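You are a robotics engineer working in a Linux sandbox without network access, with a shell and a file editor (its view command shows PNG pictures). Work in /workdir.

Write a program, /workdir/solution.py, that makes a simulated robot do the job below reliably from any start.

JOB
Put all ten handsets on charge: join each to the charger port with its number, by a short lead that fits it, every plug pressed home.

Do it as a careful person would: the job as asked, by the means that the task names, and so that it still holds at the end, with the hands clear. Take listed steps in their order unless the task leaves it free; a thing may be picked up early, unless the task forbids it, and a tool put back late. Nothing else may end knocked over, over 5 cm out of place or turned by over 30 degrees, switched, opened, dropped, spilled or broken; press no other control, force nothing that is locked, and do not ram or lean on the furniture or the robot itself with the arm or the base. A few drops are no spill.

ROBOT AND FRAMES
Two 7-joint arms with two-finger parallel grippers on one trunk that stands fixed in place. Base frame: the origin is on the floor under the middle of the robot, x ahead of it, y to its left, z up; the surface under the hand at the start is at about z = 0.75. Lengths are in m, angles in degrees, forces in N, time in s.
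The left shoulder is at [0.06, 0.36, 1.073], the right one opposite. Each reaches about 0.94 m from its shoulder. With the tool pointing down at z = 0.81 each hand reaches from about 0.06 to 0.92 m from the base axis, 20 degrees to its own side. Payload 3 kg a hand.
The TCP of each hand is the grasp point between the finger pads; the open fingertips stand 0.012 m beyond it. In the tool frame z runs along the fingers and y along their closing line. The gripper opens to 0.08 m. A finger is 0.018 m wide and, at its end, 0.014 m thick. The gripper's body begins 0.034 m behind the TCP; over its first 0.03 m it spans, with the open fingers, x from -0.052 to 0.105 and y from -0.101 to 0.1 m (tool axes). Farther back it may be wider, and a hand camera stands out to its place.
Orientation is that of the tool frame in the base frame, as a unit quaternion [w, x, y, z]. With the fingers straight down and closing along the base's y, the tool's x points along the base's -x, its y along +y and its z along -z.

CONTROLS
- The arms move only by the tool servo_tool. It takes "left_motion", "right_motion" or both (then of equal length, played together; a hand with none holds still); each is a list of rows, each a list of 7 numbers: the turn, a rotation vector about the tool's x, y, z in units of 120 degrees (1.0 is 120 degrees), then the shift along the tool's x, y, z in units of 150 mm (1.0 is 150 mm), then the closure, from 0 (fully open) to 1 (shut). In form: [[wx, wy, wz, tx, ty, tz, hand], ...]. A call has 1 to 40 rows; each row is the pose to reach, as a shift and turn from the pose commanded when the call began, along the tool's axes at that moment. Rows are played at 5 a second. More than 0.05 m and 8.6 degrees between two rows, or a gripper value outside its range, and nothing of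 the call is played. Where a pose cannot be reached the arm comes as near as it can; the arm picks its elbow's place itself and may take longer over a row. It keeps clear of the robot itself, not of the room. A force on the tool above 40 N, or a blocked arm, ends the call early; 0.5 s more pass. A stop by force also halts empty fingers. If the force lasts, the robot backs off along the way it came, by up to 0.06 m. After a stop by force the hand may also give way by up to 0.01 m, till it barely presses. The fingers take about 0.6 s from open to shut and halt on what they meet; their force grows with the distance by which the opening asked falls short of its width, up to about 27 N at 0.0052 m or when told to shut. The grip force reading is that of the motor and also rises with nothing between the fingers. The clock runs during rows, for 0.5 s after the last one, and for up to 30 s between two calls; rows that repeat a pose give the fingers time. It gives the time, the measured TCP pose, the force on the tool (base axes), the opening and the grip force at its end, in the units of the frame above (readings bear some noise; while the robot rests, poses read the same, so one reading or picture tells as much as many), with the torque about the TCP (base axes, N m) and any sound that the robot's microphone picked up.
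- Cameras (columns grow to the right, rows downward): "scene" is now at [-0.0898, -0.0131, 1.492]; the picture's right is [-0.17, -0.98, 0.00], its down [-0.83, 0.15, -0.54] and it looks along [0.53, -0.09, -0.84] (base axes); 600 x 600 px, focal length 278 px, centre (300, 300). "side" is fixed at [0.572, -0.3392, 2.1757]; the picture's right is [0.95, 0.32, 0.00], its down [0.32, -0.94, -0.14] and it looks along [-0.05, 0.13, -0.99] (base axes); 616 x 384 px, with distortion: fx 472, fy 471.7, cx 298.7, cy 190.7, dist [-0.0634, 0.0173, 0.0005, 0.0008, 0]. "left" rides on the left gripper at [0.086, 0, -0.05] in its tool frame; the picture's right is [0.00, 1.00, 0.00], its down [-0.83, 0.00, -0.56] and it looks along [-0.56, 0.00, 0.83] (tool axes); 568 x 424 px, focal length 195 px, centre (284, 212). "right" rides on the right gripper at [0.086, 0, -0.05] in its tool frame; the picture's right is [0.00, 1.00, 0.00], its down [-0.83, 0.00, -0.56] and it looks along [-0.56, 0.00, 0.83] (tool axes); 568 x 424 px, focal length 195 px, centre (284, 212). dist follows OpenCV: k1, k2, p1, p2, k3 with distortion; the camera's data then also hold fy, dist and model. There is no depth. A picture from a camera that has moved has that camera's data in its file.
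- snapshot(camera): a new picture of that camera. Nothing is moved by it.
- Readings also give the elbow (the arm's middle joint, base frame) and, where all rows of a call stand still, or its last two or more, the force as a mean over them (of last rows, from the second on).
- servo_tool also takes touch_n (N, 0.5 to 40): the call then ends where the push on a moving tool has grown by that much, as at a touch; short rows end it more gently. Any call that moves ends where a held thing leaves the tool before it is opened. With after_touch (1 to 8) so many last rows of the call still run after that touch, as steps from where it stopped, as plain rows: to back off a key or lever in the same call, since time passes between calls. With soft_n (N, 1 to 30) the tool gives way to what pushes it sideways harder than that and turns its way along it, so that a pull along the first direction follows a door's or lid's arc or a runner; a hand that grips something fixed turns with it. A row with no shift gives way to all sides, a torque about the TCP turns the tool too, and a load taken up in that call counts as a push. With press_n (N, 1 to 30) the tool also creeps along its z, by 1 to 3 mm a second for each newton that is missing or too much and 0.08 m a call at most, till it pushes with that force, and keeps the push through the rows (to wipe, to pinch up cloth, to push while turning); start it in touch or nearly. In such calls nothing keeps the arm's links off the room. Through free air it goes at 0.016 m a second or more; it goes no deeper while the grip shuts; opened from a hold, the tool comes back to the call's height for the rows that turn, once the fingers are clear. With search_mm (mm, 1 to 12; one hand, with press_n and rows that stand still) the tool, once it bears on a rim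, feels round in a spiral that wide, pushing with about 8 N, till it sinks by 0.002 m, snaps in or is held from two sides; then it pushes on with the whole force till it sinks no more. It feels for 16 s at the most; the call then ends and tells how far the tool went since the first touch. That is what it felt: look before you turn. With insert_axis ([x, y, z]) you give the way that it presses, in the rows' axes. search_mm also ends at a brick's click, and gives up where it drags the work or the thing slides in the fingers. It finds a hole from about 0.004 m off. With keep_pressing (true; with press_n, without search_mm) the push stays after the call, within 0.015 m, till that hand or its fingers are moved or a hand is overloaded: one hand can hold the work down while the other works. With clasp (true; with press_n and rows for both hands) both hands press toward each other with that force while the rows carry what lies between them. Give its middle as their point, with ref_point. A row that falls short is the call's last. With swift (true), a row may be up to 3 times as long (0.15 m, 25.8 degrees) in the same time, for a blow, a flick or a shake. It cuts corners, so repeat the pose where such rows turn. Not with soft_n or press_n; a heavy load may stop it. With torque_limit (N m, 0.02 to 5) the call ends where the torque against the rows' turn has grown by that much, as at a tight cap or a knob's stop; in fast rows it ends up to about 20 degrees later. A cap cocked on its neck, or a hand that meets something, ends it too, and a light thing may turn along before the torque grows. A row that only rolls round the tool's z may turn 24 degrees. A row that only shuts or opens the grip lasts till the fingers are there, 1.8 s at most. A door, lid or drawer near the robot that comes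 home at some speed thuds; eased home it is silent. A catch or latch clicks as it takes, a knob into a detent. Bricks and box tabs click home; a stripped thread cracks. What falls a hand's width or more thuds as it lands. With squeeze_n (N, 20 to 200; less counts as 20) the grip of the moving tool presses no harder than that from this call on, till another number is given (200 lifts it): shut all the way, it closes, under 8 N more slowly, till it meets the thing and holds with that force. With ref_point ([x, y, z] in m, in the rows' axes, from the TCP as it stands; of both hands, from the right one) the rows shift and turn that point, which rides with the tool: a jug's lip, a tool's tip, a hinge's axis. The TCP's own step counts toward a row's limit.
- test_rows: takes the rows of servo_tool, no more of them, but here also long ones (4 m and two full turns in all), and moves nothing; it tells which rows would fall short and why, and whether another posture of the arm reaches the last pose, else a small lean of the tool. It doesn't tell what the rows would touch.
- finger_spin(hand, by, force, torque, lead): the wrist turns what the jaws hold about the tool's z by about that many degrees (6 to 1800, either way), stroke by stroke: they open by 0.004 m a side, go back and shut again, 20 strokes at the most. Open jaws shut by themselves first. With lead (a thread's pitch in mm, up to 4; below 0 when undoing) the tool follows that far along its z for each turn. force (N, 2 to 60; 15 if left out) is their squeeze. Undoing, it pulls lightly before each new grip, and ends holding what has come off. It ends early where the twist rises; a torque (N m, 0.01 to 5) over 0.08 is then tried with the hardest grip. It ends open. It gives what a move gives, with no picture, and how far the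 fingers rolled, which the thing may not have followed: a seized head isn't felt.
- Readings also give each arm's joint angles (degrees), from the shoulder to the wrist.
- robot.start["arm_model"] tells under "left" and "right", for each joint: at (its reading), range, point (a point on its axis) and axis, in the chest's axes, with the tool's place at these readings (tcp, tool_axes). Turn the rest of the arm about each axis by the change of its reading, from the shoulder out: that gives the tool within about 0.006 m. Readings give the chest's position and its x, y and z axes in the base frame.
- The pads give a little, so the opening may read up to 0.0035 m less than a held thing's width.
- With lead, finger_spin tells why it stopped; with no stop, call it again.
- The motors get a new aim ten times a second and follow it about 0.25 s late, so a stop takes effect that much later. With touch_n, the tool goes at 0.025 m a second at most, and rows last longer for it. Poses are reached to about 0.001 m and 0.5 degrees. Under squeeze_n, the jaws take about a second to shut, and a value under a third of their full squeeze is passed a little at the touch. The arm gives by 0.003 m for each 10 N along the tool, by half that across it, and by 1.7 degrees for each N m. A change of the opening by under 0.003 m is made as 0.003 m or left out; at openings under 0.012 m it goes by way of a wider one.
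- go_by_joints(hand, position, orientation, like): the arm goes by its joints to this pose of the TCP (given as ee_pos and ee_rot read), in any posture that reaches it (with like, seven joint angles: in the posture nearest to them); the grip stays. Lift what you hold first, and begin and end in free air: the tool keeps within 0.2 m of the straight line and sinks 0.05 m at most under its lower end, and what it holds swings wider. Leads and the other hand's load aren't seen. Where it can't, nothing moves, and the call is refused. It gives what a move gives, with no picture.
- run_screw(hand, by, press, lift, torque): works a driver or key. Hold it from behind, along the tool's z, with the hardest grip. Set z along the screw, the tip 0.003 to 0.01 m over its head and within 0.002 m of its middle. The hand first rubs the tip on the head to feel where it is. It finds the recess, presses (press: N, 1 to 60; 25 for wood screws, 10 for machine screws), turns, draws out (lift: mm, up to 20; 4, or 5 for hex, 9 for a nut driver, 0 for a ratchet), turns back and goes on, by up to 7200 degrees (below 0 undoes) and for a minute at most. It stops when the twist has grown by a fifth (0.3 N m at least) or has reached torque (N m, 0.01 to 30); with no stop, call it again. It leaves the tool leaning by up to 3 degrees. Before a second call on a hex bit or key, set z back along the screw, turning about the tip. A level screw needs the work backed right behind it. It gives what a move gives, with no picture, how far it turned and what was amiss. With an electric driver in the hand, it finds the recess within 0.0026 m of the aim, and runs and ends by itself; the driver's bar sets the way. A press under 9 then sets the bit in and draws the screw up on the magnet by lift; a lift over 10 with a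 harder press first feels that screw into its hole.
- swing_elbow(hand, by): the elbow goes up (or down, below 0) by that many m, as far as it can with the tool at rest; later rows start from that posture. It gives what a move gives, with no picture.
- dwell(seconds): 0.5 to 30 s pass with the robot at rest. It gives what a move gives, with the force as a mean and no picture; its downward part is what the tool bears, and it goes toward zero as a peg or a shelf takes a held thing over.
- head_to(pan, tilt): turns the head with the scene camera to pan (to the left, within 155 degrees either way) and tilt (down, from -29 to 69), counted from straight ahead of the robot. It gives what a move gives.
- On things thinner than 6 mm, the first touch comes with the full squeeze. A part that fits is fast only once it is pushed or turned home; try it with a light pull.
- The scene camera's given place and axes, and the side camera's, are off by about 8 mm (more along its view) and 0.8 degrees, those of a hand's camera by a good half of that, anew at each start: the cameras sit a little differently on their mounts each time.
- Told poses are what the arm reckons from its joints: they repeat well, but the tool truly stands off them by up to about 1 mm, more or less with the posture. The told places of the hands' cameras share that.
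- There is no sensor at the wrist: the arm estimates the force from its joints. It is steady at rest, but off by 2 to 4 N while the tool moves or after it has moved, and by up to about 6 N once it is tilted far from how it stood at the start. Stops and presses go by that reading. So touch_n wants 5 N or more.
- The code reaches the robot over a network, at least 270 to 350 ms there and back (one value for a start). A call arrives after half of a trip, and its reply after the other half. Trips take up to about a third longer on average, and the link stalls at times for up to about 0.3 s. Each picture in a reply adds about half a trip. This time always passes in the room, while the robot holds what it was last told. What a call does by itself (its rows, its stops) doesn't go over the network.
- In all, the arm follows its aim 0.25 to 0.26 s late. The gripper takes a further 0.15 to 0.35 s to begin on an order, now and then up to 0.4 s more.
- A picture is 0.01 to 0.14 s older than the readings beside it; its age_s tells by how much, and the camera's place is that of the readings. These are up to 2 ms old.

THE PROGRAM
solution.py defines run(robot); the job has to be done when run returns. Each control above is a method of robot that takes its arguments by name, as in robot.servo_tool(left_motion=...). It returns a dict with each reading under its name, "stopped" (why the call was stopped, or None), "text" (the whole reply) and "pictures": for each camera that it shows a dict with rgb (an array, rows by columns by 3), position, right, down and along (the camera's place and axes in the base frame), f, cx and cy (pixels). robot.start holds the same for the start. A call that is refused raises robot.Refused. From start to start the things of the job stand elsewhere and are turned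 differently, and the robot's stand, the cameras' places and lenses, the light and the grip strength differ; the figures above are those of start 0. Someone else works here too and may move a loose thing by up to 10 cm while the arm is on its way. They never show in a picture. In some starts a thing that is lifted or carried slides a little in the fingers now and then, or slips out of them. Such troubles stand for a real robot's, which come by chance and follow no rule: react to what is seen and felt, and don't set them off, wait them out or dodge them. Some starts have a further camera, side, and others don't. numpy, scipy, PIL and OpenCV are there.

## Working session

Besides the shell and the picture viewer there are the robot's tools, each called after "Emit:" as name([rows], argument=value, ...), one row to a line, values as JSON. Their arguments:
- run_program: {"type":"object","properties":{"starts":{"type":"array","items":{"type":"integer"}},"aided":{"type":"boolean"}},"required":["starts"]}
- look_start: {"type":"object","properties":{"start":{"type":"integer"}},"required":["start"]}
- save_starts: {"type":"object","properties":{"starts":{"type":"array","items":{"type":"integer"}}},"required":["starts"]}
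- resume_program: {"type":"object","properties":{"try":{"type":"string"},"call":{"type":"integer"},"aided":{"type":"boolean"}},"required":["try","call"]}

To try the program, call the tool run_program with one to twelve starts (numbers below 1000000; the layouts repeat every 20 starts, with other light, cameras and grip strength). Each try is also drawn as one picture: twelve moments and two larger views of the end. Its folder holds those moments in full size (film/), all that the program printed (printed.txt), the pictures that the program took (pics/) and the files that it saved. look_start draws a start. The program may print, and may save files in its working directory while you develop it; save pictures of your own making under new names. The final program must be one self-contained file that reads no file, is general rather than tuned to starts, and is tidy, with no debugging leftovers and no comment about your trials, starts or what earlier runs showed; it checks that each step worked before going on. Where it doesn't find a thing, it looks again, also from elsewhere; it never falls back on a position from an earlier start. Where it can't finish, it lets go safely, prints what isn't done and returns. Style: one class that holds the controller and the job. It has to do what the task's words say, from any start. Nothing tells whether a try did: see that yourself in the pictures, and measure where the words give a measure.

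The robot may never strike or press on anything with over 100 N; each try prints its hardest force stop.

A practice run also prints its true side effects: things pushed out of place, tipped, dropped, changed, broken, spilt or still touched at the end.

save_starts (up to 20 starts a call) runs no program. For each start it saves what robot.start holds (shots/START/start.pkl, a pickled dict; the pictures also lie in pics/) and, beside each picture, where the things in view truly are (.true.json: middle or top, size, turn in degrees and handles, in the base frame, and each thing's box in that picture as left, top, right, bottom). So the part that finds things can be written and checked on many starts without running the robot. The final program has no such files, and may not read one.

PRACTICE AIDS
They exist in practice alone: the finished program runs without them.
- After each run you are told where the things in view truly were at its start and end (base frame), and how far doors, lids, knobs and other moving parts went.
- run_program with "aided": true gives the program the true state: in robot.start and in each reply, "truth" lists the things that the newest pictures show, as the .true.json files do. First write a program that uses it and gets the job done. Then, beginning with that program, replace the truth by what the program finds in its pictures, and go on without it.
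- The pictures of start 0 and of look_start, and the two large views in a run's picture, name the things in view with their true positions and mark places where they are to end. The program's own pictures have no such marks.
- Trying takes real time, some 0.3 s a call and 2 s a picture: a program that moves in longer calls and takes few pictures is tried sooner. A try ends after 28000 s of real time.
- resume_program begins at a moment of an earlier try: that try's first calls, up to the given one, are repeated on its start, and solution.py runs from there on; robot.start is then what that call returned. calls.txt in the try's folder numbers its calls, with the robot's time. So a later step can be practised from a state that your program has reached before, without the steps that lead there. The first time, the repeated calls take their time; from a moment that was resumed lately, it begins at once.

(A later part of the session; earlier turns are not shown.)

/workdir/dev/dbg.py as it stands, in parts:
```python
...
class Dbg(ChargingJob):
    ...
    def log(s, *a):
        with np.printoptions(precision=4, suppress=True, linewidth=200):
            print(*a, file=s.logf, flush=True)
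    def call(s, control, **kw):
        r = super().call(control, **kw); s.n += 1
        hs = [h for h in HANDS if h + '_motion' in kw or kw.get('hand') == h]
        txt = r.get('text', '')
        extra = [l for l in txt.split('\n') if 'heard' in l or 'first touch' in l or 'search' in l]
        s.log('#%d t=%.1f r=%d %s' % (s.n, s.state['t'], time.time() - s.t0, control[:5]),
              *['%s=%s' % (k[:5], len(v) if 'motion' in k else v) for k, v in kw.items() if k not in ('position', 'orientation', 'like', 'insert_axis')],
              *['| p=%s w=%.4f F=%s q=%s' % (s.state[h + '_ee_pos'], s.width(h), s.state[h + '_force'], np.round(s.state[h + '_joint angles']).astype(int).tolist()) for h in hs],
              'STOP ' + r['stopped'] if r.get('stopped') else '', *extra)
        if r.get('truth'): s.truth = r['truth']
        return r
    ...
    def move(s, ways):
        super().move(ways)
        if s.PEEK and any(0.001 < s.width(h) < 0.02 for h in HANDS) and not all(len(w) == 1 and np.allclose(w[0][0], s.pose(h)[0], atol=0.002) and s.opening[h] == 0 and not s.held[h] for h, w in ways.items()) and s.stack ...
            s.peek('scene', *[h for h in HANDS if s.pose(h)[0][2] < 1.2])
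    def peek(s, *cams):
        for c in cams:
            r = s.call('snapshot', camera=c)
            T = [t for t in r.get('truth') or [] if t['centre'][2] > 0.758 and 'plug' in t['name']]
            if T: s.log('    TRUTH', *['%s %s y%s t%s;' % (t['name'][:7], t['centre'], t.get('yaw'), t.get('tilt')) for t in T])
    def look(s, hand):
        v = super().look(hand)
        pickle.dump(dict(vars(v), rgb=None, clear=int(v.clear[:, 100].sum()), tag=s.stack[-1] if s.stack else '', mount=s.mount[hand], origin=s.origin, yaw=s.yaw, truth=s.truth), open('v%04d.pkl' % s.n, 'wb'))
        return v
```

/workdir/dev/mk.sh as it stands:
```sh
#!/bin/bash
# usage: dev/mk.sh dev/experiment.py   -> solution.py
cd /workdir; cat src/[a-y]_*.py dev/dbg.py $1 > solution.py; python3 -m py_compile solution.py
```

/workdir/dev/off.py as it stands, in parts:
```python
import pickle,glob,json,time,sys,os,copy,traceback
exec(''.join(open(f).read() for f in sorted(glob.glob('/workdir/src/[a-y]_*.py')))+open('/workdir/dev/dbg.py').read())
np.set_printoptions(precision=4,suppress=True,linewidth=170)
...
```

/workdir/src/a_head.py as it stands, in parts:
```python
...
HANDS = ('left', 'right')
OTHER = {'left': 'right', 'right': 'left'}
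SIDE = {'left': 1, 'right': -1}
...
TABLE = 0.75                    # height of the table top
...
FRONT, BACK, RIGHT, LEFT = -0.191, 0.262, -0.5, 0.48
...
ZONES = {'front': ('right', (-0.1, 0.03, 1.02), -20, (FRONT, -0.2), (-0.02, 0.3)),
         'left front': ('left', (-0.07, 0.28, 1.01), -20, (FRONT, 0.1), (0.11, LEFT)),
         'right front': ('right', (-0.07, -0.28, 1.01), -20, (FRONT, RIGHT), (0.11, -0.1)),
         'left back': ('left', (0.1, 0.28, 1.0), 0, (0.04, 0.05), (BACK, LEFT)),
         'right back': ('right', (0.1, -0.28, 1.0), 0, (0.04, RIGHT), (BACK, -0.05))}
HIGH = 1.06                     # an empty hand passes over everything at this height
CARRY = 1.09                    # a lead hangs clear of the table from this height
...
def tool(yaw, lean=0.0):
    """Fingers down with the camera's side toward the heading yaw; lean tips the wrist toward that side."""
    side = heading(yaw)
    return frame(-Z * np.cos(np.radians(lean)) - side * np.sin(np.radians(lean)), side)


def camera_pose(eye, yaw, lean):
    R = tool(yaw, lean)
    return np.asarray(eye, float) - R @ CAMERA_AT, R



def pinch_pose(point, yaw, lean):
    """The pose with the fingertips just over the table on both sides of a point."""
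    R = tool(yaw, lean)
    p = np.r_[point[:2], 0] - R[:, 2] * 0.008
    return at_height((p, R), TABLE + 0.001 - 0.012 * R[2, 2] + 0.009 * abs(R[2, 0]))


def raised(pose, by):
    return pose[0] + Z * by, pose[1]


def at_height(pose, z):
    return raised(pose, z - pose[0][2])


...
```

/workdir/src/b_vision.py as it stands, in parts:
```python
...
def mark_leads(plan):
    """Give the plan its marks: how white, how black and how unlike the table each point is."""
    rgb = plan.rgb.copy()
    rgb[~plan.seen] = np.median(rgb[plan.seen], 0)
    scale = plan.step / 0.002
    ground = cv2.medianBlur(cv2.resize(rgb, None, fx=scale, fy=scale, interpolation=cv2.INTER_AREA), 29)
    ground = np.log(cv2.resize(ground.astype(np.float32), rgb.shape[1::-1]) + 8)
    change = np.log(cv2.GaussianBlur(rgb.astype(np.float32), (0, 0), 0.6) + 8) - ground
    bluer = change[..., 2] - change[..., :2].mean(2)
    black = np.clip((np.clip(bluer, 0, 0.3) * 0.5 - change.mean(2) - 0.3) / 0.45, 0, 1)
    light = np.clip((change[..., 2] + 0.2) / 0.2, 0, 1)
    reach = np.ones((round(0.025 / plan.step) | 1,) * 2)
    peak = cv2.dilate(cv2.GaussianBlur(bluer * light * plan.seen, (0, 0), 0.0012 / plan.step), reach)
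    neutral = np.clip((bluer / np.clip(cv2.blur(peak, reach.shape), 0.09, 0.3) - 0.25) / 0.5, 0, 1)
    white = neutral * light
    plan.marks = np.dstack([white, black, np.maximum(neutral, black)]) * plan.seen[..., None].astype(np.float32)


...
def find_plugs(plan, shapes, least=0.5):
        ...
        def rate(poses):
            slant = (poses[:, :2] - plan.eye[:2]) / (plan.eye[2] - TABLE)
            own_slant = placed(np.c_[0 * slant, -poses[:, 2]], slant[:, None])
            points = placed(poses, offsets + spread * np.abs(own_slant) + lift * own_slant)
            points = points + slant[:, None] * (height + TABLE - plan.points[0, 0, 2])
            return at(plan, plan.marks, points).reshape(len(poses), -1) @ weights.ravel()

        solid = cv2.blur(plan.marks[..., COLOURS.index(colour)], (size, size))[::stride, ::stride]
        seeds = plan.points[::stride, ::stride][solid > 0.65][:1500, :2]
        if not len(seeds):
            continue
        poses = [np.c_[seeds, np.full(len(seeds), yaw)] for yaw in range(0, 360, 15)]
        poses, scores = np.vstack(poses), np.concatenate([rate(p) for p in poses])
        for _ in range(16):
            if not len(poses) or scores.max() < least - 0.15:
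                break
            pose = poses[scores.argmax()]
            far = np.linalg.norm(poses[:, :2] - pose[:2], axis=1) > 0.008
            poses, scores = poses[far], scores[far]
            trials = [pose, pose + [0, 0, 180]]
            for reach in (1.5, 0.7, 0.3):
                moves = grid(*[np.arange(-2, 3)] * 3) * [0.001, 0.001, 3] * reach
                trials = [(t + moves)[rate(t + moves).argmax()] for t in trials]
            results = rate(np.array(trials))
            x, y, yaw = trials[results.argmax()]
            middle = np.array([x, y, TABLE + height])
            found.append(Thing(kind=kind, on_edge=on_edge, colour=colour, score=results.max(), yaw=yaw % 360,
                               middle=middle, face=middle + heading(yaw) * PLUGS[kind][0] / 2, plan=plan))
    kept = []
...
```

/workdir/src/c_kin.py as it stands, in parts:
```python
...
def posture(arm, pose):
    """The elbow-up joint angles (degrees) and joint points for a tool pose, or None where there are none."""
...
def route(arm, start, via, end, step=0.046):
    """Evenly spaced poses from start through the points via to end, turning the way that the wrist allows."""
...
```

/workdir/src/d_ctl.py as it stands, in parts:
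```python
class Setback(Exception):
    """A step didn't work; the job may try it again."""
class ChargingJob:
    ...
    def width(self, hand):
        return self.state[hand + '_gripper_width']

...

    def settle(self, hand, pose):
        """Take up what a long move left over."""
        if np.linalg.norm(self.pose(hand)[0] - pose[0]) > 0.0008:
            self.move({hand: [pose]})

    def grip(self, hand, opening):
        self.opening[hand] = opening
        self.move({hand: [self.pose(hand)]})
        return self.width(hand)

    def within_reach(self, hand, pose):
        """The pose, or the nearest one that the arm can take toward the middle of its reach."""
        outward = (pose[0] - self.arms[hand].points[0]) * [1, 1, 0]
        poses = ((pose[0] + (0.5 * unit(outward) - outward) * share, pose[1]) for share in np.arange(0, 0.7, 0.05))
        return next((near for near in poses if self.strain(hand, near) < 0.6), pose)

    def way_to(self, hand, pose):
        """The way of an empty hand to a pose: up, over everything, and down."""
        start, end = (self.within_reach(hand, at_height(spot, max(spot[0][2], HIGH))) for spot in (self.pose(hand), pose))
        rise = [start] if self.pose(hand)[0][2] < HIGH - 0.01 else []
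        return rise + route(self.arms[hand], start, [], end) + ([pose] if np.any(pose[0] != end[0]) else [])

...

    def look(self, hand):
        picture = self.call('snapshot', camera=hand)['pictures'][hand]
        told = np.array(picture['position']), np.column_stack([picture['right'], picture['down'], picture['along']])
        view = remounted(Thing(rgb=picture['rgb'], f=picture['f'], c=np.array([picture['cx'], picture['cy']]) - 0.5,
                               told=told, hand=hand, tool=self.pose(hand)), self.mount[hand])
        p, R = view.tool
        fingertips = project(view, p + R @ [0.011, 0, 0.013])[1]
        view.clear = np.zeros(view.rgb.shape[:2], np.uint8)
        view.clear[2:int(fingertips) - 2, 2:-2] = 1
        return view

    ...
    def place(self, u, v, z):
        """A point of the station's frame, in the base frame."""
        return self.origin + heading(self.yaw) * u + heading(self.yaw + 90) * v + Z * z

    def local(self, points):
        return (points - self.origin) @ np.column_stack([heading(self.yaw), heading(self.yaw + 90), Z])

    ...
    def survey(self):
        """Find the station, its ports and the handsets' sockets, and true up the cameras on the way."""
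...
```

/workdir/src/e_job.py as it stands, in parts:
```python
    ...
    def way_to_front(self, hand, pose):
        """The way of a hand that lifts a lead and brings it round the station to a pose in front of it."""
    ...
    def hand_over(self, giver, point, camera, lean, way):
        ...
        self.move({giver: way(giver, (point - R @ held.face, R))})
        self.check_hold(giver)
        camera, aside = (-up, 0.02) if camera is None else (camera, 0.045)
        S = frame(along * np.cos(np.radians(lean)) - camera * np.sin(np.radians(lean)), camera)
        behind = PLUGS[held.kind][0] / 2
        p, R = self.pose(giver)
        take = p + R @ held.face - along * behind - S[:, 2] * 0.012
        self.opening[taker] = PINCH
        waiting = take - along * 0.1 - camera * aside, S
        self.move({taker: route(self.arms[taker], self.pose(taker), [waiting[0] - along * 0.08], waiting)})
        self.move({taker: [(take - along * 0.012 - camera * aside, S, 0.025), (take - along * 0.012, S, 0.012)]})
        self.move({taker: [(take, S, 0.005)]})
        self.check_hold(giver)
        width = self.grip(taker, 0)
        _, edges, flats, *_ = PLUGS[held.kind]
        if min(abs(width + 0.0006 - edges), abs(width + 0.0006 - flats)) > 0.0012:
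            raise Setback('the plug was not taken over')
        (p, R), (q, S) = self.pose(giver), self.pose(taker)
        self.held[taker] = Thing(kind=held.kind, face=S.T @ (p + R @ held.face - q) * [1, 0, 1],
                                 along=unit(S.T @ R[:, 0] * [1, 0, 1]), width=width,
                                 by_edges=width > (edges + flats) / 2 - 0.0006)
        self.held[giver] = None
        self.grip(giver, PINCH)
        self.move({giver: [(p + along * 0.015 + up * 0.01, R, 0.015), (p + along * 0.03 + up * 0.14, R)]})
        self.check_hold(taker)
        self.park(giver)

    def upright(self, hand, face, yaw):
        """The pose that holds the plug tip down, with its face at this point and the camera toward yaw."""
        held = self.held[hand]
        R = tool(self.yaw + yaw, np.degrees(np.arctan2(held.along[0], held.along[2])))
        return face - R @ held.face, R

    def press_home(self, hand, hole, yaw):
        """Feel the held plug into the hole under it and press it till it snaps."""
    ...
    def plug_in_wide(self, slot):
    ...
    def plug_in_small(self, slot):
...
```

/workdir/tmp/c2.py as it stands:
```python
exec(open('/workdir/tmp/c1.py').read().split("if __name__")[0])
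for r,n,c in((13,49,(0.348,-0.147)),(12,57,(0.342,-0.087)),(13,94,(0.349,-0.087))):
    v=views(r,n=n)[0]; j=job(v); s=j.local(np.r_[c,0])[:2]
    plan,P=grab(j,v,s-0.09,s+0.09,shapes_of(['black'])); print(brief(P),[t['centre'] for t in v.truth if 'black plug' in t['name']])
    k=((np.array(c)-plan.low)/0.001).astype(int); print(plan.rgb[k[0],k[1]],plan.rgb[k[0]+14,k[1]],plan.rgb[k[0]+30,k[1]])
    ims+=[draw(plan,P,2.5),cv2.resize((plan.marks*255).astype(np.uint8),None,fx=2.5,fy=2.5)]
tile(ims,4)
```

View /workdir/tmp/m.png

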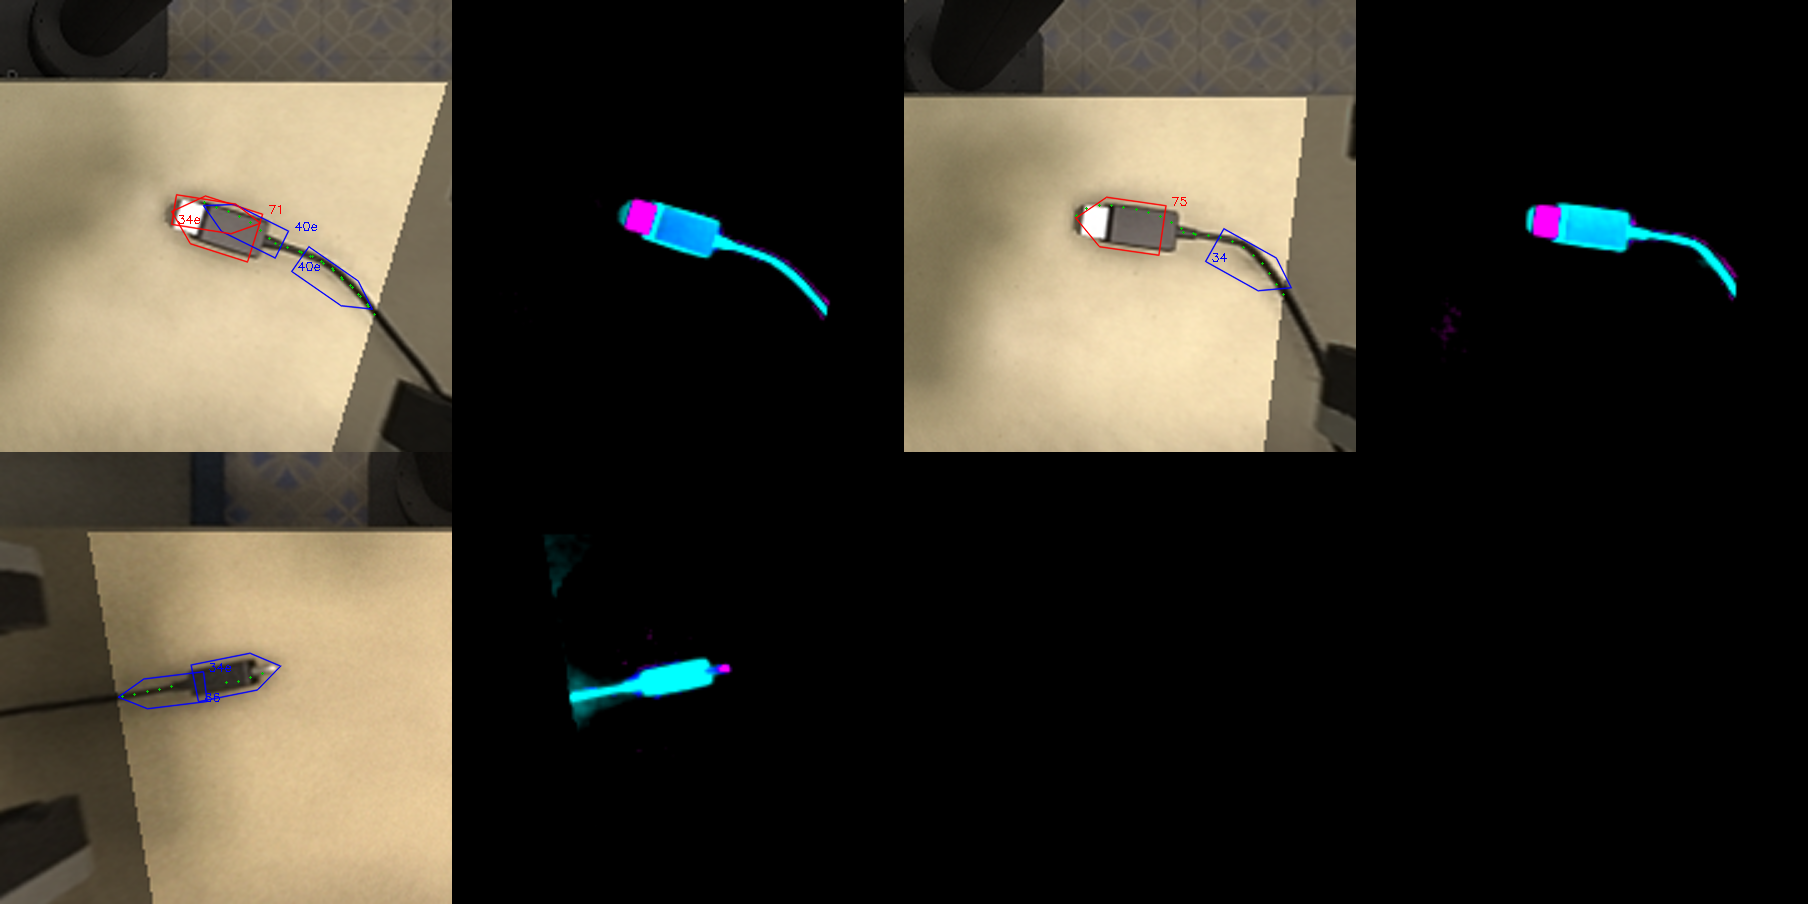

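```bash
cd /workdir && python3 - <<'EOF'
s=open('src/b_vision.py').read()
s=s.replace("np.clip(bluer, 0, 0.3) * 0.5","np.clip(bluer, 0, 0.3) * 0.8").replace("solid > 0.65","solid > 0.55").replace("for reach in (1.5, 0.7, 0.3)","for reach in (1.5, 1.5, 0.7, 0.3)")
open('src/b_vision.py','w').write(s)

s=open('src/d_ctl.py').read()
a=s.index('    def way_to(self'); b=s.index('    def look(self')
s=s[:a]+'''    def above(self, hand, pose):
        """The poses that lead up from this one to where the hand is over everything, with room to turn."""
        u, v, z = self.local(pose[0])
        top = self.within_reach(hand, (self.place(u, v, max(z, HIGH)), pose[1]))
        u, v, z = self.local(top[0])
        poses = [pose, top, (self.place(min(u, BACK - 0.14), max(v, RIGHT + 0.14), z), pose[1])]
        return [pose] + [now for before, now in zip(poses, poses[1:]) if np.linalg.norm(now[0] - before[0]) > 0.01]

    def way_to(self, hand, pose):
        """The way of an empty hand to a pose: up, over everything, and down."""
        rise, descent = self.above(hand, self.pose(hand)), self.above(hand, pose)[::-1]
        return rise[1:] + route(self.arms[hand], rise[-1], [], descent[0]) + descent[1:]

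    def swing_to(self, hand, pose):
        """Go to a pose through free air by the joints, which also brings the elbow up."""
        found = posture(self.arms[hand], pose)
        x, y, z, w = Rotation.from_matrix(pose[1]).as_quat().tolist()
        try:
            reply = self.call('go_by_joints', hand=hand, position=pose[0].tolist(), orientation=[w, x, y, z],
                              **({'like': found[0].tolist()} if found else {}))
            if reply['stopped']:
                raise Setback(reply['stopped'])
        except self.robot.Refused:
            self.move({hand: route(self.arms[hand], self.pose(hand), [], pose)})

    def park(self, hand):
        pose = np.array([0.36, SIDE[hand] * 0.4, 1.4]), tool(SIDE[hand] * 130)
        if np.linalg.norm(self.pose(hand)[0] - pose[0]) > 0.03:
            rise = self.above(hand, self.pose(hand))[1:]
            if rise:
                self.move({hand: rise})
            self.swing_to(hand, pose)

    def travel(self, hand, pose):
        self.park(OTHER[hand])
        self.move({hand: self.way_to(hand, pose)})

'''+s[b:]
a=s.index('    def settle'); b=s.index('    def grip')
s=s[:a]+s[b:]
open('src/d_ctl.py','w').write(s)

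s=open('src/e_job.py').read()
s=s.replace('''        self.move({taker: route(self.arms[taker], self.pose(taker), [waiting[0] - along * 0.08], waiting)})
        self.move({taker: [(take - along * 0.012 - camera * aside, S, 0.025), (take - along * 0.012, S, 0.012)]})
''','''        self.swing_to(taker, at_height(waiting, max(waiting[0][2], HIGH)))
        self.move({taker: [waiting, (take - along * 0.012 - camera * aside, S, 0.025), (take - along * 0.012, S, 0.012)]})
''').replace("waiting = take - along * 0.1 - camera * aside, S","waiting = take - along * 0.09 - camera * aside, S")
s=s.replace('''        self.move({giver: [(p + along * 0.015 + up * 0.01, R, 0.015), (p + along * 0.03 + up * 0.14, R)]})
''','''        away = p + along * 0.03 + up * 0.12, R
        self.move({giver: [(p + along * 0.015 + up * 0.01, R, 0.015)] + self.above(giver, away)})
''')
s+='''
    # ------------------------------------------------------------ the job

    def set_down(self, hand, slot):
        """Lay what the hand holds on the bench in front of the charger."""
        p, R = self.pose(hand)
        held, arm = self.held[hand], self.arms[hand]
        point, yaw = ((self.place(-0.135, slot.v + 0.16, TABLE + 0.012), 110) if slot.ends_in
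                      else (self.place(-0.135, 0.04, TABLE + 0.012), 250))
        if held and held.along[2] > 0.5:
            end = self.upright(hand, point, 250 if slot.ends_in else 180)
        else:
            end = raised(pinch_pose(point, self.yaw + yaw, 0), 0.004)
        start = raised((p, R), 0.03)
        if slot.ends_in:
            way = [(*start, 0.01)] + route(arm, start, [self.place(-0.06, slot.v + 0.06, 0.94)] * (p[2] > 0.9),
                                           raised(end, 0.05), 0.025)
        else:
            way = self.way_to_front(hand, (self.place(-0.11, 0.24, CARRY - 0.03), end[1]))
        self.move({hand: way + [(*raised(end, 0.015), 0.03), (*end, 0.005)]})

    def recover(self, slot):
        """After a setback: put down what is held, and take both hands out of the way."""
        for hand in sorted(HANDS, key=lambda hand: self.held[hand] is not None):
            try:
                if self.opening[hand] == 0 and self.width(hand) > 0.001 and self.pose(hand)[0][2] > TABLE + 0.03:
                    if self.held[hand] or not self.held[OTHER[hand]]:
                        self.set_down(hand, slot)
            except Setback:
                pass
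            self.held[hand] = None
            self.grip(hand, 0.024)
            p, R = self.pose(hand)
            if p[2] < 1.3:
                self.move({hand: [(p - R[:, 2] * 0.07, R, 0.02)]})
            self.park(hand)
        self.changed = set(ZONES)

    def order(self):
        """From the right, but each handset after the lower ones near it: its plug would be in the hand's way."""
        waiting, order = self.slots[::-1], []
        while waiting:
            order.append(next(slot for slot in waiting if not any(
                abs(other.number - slot.number) <= 2 and other.socket[2] < slot.socket[2] - 0.01 for other in waiting)))
            waiting = [slot for slot in waiting if slot is not order[-1]]
        return order

    def connect(self, slot):
        for _ in range(4):
            try:
                if slot.ends_in == 0:
                    self.plug_in_wide(slot)
                if slot.ends_in == 1:
                    self.plug_in_small(slot)
                return
            except Setback as setback:
                print(f'handset {slot.number}: {setback}')
                self.recover(slot)
'''
open('src/e_job.py','w').write(s)
EOF
cat > dev/j2.py <<'EOF'

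def run(robot):
    j = Dbg(robot)
    try:
        j.survey()
        j.log(j.origin, j.yaw, j.mount, [(s.colour, j.local(s.socket)) for s in j.slots])
        for slot in j.order()[:4]:
            j.connect(slot)
            j.travel('right', j.within_reach('right', camera_pose(j.place(0.0, slot.v, 1.15), 180, -15))); j.peek('right', 'scene')
            if slot.ends_in < 2: break
        print([s.ends_in for s in j.slots])
    except Exception:
        traceback.print_exc(limit=-2)
        j.peek('left', 'right', 'scene')
EOF
python3 - <<'EOF'
s=open('/workdir/dev/dbg.py').read()
s=s.replace('''    def peek(s''','''    def press_home(s, hand, hole, yaw):
        s.peek(hand); return super().press_home(hand, hole, yaw)
    def peek(s''').replace("T = [t for t in r.get('truth') or [] if t['centre'][2] > 0.758 and 'plug' in t['name']]","T = [t for t in r.get('truth') or [] if t['centre'][2] > 0.758 and 'plug' in t['name'] and s.PEEK]")
s=s.replace("'STOP ' + r['stopped']","'STOP ' + r['stopped'].replace('stopped in row','').replace('; the commanded pose is now the measured one','').replace('it sank and bears again, or is held from two sides','sank')").replace("[l for l in txt.split('\\n')","[l.replace('tool went since the first touch','') for l in txt.split('\\n')")
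open('/workdir/dev/dbg.py','w').write(s)
EOF
cat > dev/lg.sh <<'EOF'
#!/bin/bash
# short log: dev/lg.sh rundir  (events only)
grep -E "^(>|<|!)|STOP|heard" /workdir/runs/$1/log.txt | grep -vE "^>+ (look_closely|take_lead|choose_plug|press_home|find_free)|^<+ scan" | sed -E 's/ F=\[[^]]*\]//; s/ \[None None\]//; s/servo //' | cut -c1-${2:-150}
EOF
chmod +x dev/lg.sh; python3 tmp/c2.py | grep '^\[<' | cut -c1-120; dev/mk.sh dev/j2.py
```

```text
[<b wide 0.76 (0.3457,-0.1593) 253 c11> <b black edge 0.42 (0.3754,-0.0975) 54 c11>] [[0.349, -0.147, 0.755], [0.338, 0.
[<b wide 0.80 (0.3403,-0.0979) 262 c11> <b black edge 0.37 (0.3582,-0.0338) 65 c11>] [[0.343, -0.086, 0.756], [0.4, 0.16
[<b black 0.86 (0.3463,-0.0761) 101 c5> <b black edge 0.35 (0.3552,-0.1192) 276 c4>] [[0.482, -0.236, 0.789], [0.349, -0
```

Emit:
run_program(starts=[0,9,5], aided=true)

```text
start 0: the program ran to its end; ended at 5 s after 4 calls; force stops 0; side effects: none; picture: runs/014_start0/film.png
truly, at the start (base frame, m): short white lead middle [0.637, 0.218, 0.752]; wide white plug middle [0.585, 0.145, 0.754], turned -2.0 degrees; narrow white plug middle [0.627, 0.15, 0.753], turned 107.0 degrees; short black lead middle [0.364, -0.5, 0.752]; wide black plug middle [0.348, -0.411, 0.754], turned 87.0 degrees; round-pin black plug middle [0.39, -0.414, 0.754], turned -109.0 degrees; short white lead middle [0.52, 0.238, 0.752]; wide white plug middle [0.5, 0.15, 0.754], turned -89.0 degrees; narrow white plug middle [0.542, 0.151, 0.753], turned 93.0 degrees; short white lead middle [0.38, 0.23, 0.756]; wide white plug middle [0.338, 0.153, 0.754], turned -105.0 degrees; narrow white plug middle [0.378, 0.142, 0.753], turned -79.0 degrees; short black lead middle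 [0.67, -0.495, 0.752]; wide black plug middle [0.67, -0.404, 0.754], turned 77.0 degrees; round-pin black plug middle [0.711, -0.414, 0.754], turned -118.0 degrees; short white lead middle [0.57, -0.426, 0.752]
truly, at the end (base frame, m): short white lead middle [0.637, 0.218, 0.752]; wide white plug middle [0.585, 0.145, 0.754], turned -2.0 degrees; narrow white plug middle [0.627, 0.15, 0.753], turned 107.0 degrees; short black lead middle [0.364, -0.5, 0.752]; wide black plug middle [0.348, -0.411, 0.754], turned 87.0 degrees; round-pin black plug middle [0.39, -0.414, 0.754], turned -109.0 degrees; short white lead middle [0.52, 0.238, 0.752]; wide white plug middle [0.5, 0.15, 0.754], turned -89.0 degrees; narrow white plug middle [0.542, 0.151, 0.753], turned 93.0 degrees; short white lead middle [0.38, 0.23, 0.756]; wide white plug middle [0.338, 0.153, 0.754], turned -105.0 degrees; narrow white plug middle [0.378, 0.142, 0.753], turned -79.0 degrees; short black lead middle [0.67, -0.495, 0.752]; wide black plug middle [0.67, -0.404, 0.754], turned 77.0 degrees; round-pin black plug middle [0.711, -0.414, 0.754], turned -118.0 degrees; short white lead middle [0.57, -0.426, 0.752]
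Traceback (most recent call last):
  File "solution.py", line 1064, in move
    super().move(ways)
    ~~~~~~~~~~~~^^^^^^
  File "solution.py", line 520, in move
    raise Setback(f'the {hand} hand fell short of its aim')
<run_path>.Setback: the left hand fell short of its aim

start 9: the program ran to its end; ended at 5 s after 4 calls; force stops 0; side effects: none; picture: runs/014_start9/film.png
truly, at the start (base frame, m): short white lead middle [0.592, 0.106, 0.753]; wide white plug middle [0.607, 0.018, 0.754], turned -63.0 degrees; narrow white plug middle [0.644, 0.037, 0.753], turned 145.0 degrees; short black lead middle [0.287, -0.533, 0.752]; wide black plug middle [0.295, -0.443, 0.754], turned 71.0 degrees; round-pin black plug middle [0.335, -0.456, 0.754], turned -123.0 degrees; short white lead middle [0.463, 0.231, 0.752]; wide white plug middle [0.447, 0.143, 0.754], turned -86.0 degrees; narrow white plug middle [0.489, 0.146, 0.753], turned 96.0 degrees; short white lead middle [0.339, 0.093, 0.752]; wide white plug middle [0.281, 0.024, 0.754], turned -119.0 degrees; narrow white plug middle [0.319, 0.006, 0.753], turned 66.0 degrees; short black lead middle [0.599, -0.455, 0.752]; wide black plug middle [0.603, -0.365, 0.754], turned 70.0 degrees; round-pin black plug middle [0.644, -0.377, 0.754], turned -115.0 degrees; short white lead middle [0.603, -0.541, 0.753]
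truly, at the end (base frame, m): short white lead middle [0.592, 0.106, 0.753]; wide white plug middle [0.607, 0.018, 0.754], turned -63.0 degrees; narrow white plug middle [0.644, 0.037, 0.753], turned 145.0 degrees; short black lead middle [0.287, -0.533, 0.752]; wide black plug middle [0.295, -0.443, 0.754], turned 71.0 degrees; round-pin black plug middle [0.335, -0.456, 0.754], turned -123.0 degrees; short white lead middle [0.463, 0.231, 0.752]; wide white plug middle [0.447, 0.143, 0.754], turned -86.0 degrees; narrow white plug middle [0.489, 0.146, 0.753], turned 96.0 degrees; short white lead middle [0.339, 0.093, 0.752]; wide white plug middle [0.281, 0.024, 0.754], turned -119.0 degrees; narrow white plug middle [0.319, 0.006, 0.753], turned 66.0 degrees; short black lead middle [0.599, -0.455, 0.752]; wide black plug middle [0.603, -0.365, 0.754], turned 70.0 degrees; round-pin black plug middle [0.644, -0.377, 0.754], turned -115.0 degrees; short white lead middle [0.603, -0.541, 0.753]
Traceback (most recent call last):
  File "solution.py", line 1064, in move
    super().move(ways)
    ~~~~~~~~~~~~^^^^^^
  File "solution.py", line 520, in move
    raise Setback(f'the {hand} hand fell short of its aim')
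<run_path>.Setback: the left hand fell short of its aim

start 5: the program ran to its end; ended at 317 s after 124 calls; force stops 0; side effects: cs lead1 b is still touched; picture: runs/014_start5/film.png
truly, at the start (base frame, m): short white lead middle [0.637, 0.206, 0.752]; wide white plug middle [0.616, 0.119, 0.754], turned -101.0 degrees; narrow white plug middle [0.658, 0.119, 0.753], turned 92.0 degrees; short black lead middle [0.332, -0.512, 0.752]; wide black plug middle [0.277, -0.44, 0.754], turned 114.0 degrees; round-pin black plug middle [0.315, -0.423, 0.754], turned -105.0 degrees; short white lead middle [0.448, 0.19, 0.752]; wide white plug middle [0.46, 0.101, 0.754], turned -39.0 degrees; narrow white plug middle [0.499, 0.117, 0.753], turned 108.0 degrees; short white lead middle [0.348, 0.185, 0.753]; wide white plug middle [0.292, 0.113, 0.754], turned 24.0 degrees; narrow white plug middle [0.33, 0.1, 0.753], turned -11.0 degrees; short black lead middle [0.642, -0.401, 0.752]; wide black plug middle [0.626, -0.312, 0.754], turned 86.0 degrees; round-pin black plug middle [0.668, -0.314, 0.754], turned -108.0 degrees; short white lead middle [0.591, -0.528, 0.752]
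truly, at the end (base frame, m): short white lead middle [0.637, 0.206, 0.752]; wide white plug middle [0.616, 0.119, 0.754], turned -101.0 degrees; narrow white plug middle [0.658, 0.119, 0.753], turned 92.0 degrees; short black lead middle [0.383, -0.255, 0.897]; wide black plug middle [0.431, -0.286, 0.79], turned -90.0 degrees; round-pin black plug middle [0.313, -0.194, 0.888], turned -90.0 degrees; short white lead middle [0.448, 0.19, 0.752]; wide white plug middle [0.46, 0.101, 0.754], turned -71.0 degrees; narrow white plug middle [0.499, 0.117, 0.753], turned 108.0 degrees; short white lead middle [0.348, 0.185, 0.753]; wide white plug middle [0.292, 0.113, 0.754], turned 26.0 degrees; narrow white plug middle [0.33, 0.1, 0.753], turned -15.0 degrees; short black lead middle [0.642, -0.401, 0.752]; wide black plug middle [0.626, -0.312, 0.754], turned 86.0 degrees; round-pin black plug middle [0.668, -0.314, 0.754], turned -108.0 degrees; short white lead middle [0.591, -0.528, 0.752]
handset 9: the plug was not taken over
handset 9: the right hand fell short of its aim
Traceback (most recent call last):
  File "solution.py", line 1064, in move
    super().move(ways)
    ~~~~~~~~~~~~^^^^^^
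  File "solution.py", line 520, in move
    raise Setback(f'the {hand} hand fell short of its aim')
<run_path>.Setback: the right hand fell short of its aim

During handling of the above exception, another exception occurred:

Traceback (most recent call last):
  File "solution.py", line 1035, in g
    try: r = f(*a, **k)
             ~^^^^^^^^^
  File "solution.py", line 966, in set_down
    way = [(*start, 0.01)] + route(arm, start, [self.place(-0.06, slot.v + 0.06, 0.94)] * (p[2] > 0.9),
                                               ~~~~~~~~~~~~~~~~~~~~~~~~~~~~~~~~~~~~~~~~~^~~~~~~~~~~~~~
TypeError: can't multiply sequence by non-int of type 'numpy.bool'
```

```bash
cd /workdir && ls && wc -l src/*.py dev/*.py && cat src/a_head.py
```

```text
__pycache__
dev
pics
runs
shots
solution.py
src
start0
tmp
  131 src/a_head.py
  252 src/b_vision.py
   67 src/c_kin.py
  216 src/d_ctl.py
  342 src/e_job.py
   90 dev/base.py
   18 dev/cam.py
   69 dev/dbg.py
   24 dev/e1.py
   28 dev/e2.py
   15 dev/e3.py
   20 dev/e4.py
    7 dev/e5.py
   30 dev/e6.py
   13 dev/e7.py
   13 dev/j1.py
   14 dev/j2.py
   29 dev/kin.py
   19 dev/mont.py
   46 dev/off.py
   25 dev/s1.py
    4 dev/show.py
 1472 total
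"""Put ten handsets on charge, each joined to the charger port with its number.

A lead is fetched to the clear strip in front of the charger. Each of its plugs is then picked up by one
hand, passed to the other so that it points along the fingers, and pressed home. Lengths are in m.
"""
from types import SimpleNamespace as Thing

import cv2
import numpy as np
from scipy.optimize import least_squares
from scipy.spatial.transform import Rotation

HANDS = ('left', 'right')
OTHER = {'left': 'right', 'right': 'left'}
SIDE = {'left': 1, 'right': -1}
X, Y, Z = np.eye(3)

TABLE = 0.75                    # height of the table top
COUNT, PITCH = 10, 0.038        # ports and rack slots, both numbered from the left
PORT_Z = 0.779                  # height of the charger's top
SOCKET_BACK = 0.077             # the handsets' sockets lie this far behind the ports
SOCKET_Z = {'white': 0.902, 'black': 0.874}     # by the colour of the lead that fits
HOLES = {'wide': (0.0125, 0.005), 'white': (0.009, 0.004), 'black': (0.0036, 0.0036)}     # along x and y

# Plugs: length, width and thickness of the body, then of the metal tip.
PLUGS = {'wide': (0.024, 0.016, 0.008, 0.009, 0.012, 0.0045),
         'white': (0.021, 0.012, 0.0065, 0.007, 0.0083, 0.0025),
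         'black': (0.024, 0.011, 0.008, 0.009, 0.003, 0.003)}

COLOURS = ('white', 'black')
CABLE_STEP = 0.005

# The bench as seen from the middle of the row of ports (x back, y left, z from the floor), and boxes on it.
FRONT, BACK, RIGHT, LEFT = -0.191, 0.262, -0.5, 0.48
STATION = np.array([[[-0.028, -0.216, 0], [0.022, 0.216, PORT_Z]],          # charger
                    [[0.02, -0.195, 0], [0.13, 0.195, 0.812]],              # rack
                    [[0.04, -0.18, 0], [0.114, 0.18, 0.904]]])              # handsets
WALLS = np.array([[[BACK, -2, 0], [2, 2, 3]], [[-2, -2, 0], [2, RIGHT, 3]], [[FRONT, LEFT + 0.04, 0], [2, 2, 0.95]]])
STANDING_PLUGS = np.array([[[-0.01, -0.178, 0], [0.01, 0.178, 0.815]], [[0.068, -0.178, 0], [0.086, 0.178, 0.935]]])
# Zones of the bench: the hand that looks, its camera's place and lean, and two corners.
ZONES = {'front': ('right', (-0.1, 0.03, 1.02), -20, (FRONT, -0.2), (-0.02, 0.3)),
         'left front': ('left', (-0.07, 0.28, 1.01), -20, (FRONT, 0.1), (0.11, LEFT)),
         'right front': ('right', (-0.07, -0.28, 1.01), -20, (FRONT, RIGHT), (0.11, -0.1)),
         'left back': ('left', (0.1, 0.28, 1.0), 0, (0.04, 0.05), (BACK, LEFT)),
         'right back': ('right', (0.1, -0.28, 1.0), 0, (0.04, RIGHT), (BACK, -0.05))}
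HIGH = 1.06                     # an empty hand passes over everything at this height
CARRY = 1.09                    # a lead hangs clear of the table from this height

OPEN, PINCH = 0.08, 0.032
GRIP_AHEAD = 0.002              # a plug is picked up with the pads' middle this far ahead of its body
HAND_BOXES = np.array([[[-0.03, -0.102, -0.092], [0.03, 0.102, -0.034]],    # body, in the tool frame
                       [[-0.052, -0.03, -0.09], [-0.03, 0.03, -0.045]],     # its back
                       [[0.03, -0.02, -0.085], [0.11, 0.02, -0.04]],        # camera
                       [[-0.05, -0.05, -0.33], [0.05, 0.05, -0.092]]])      # wrist
CAMERA_AT = np.array([0.086, 0.0, -0.05])       # a hand's camera, in its tool frame
MOUNT_SPREAD = np.array([0.005, 0.005, 0.008, 0.008, 0.008, 0.008])     # how far it may be off, in m and radians
PADS_AT = np.array([[-0.0046, -0.0476, 0.0048], [-0.0046, 0.0476, 0.0048]])     # the open fingers' dark pads


# ---------------------------------------------------------------- geometry

def unit(v):
    v = np.asarray(v, float)
    return v / np.linalg.norm(v)


def wound(degrees, middle=0):
    """The same angle, within half a turn of middle."""
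    return (degrees - middle + 180) % 360 - 180 + middle


def heading(degrees):
    return np.array([np.cos(np.radians(degrees)), np.sin(np.radians(degrees)), 0.0])


def frame(z, x):
    """The tool orientation with the fingers along z and the camera's side toward x."""
    z = unit(z)
    x = unit(np.asarray(x, float) - z * np.dot(x, z))
    return np.column_stack([x, np.cross(z, x), z])


def angle_between(R, S):
    return np.degrees(np.arccos(np.clip((np.trace(R.T @ S) - 1) / 2, -1, 1)))


def grid(*axes):
    return np.stack(np.meshgrid(*axes, indexing='ij'), -1).reshape(-1, len(axes))


def tool(yaw, lean=0.0):
    """Fingers down with the camera's side toward the heading yaw; lean tips the wrist toward that side."""
    side = heading(yaw)
    return frame(-Z * np.cos(np.radians(lean)) - side * np.sin(np.radians(lean)), side)


def camera_pose(eye, yaw, lean):
    R = tool(yaw, lean)
    return np.asarray(eye, float) - R @ CAMERA_AT, R



def pinch_pose(point, yaw, lean):
    """The pose with the fingertips just over the table on both sides of a point."""
    R = tool(yaw, lean)
    p = np.r_[point[:2], 0] - R[:, 2] * 0.008
    return at_height((p, R), TABLE + 0.001 - 0.012 * R[2, 2] + 0.009 * abs(R[2, 0]))


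def raised(pose, by):
    return pose[0] + Z * by, pose[1]


def at_height(pose, z):
    return raised(pose, z - pose[0][2])


def box_points(low, high, spacing=0.02):
    return grid(*[np.linspace(a, b, int((b - a) / spacing) + 2) for a, b in zip(low, high)])


def gap(points, boxes):
    """The least distance from the points to the boxes; below 0 where a point lies inside one."""
    beyond = np.maximum(boxes[:, None, 0] - points, points - boxes[:, None, 1])
    return (np.linalg.norm(np.maximum(beyond, 0), axis=2) + np.minimum(beyond.max(2), 0)).min(initial=1.0)


def hidden(eye, points, boxes):
    """Which points lie behind one of the boxes, as seen from eye."""
    ends = (boxes[:, :, None] - eye) / (points - eye + 1e-9)
    return (ends.min(1).max(2).clip(0) < ends.max(1).min(2).clip(max=1)).any(0)
```

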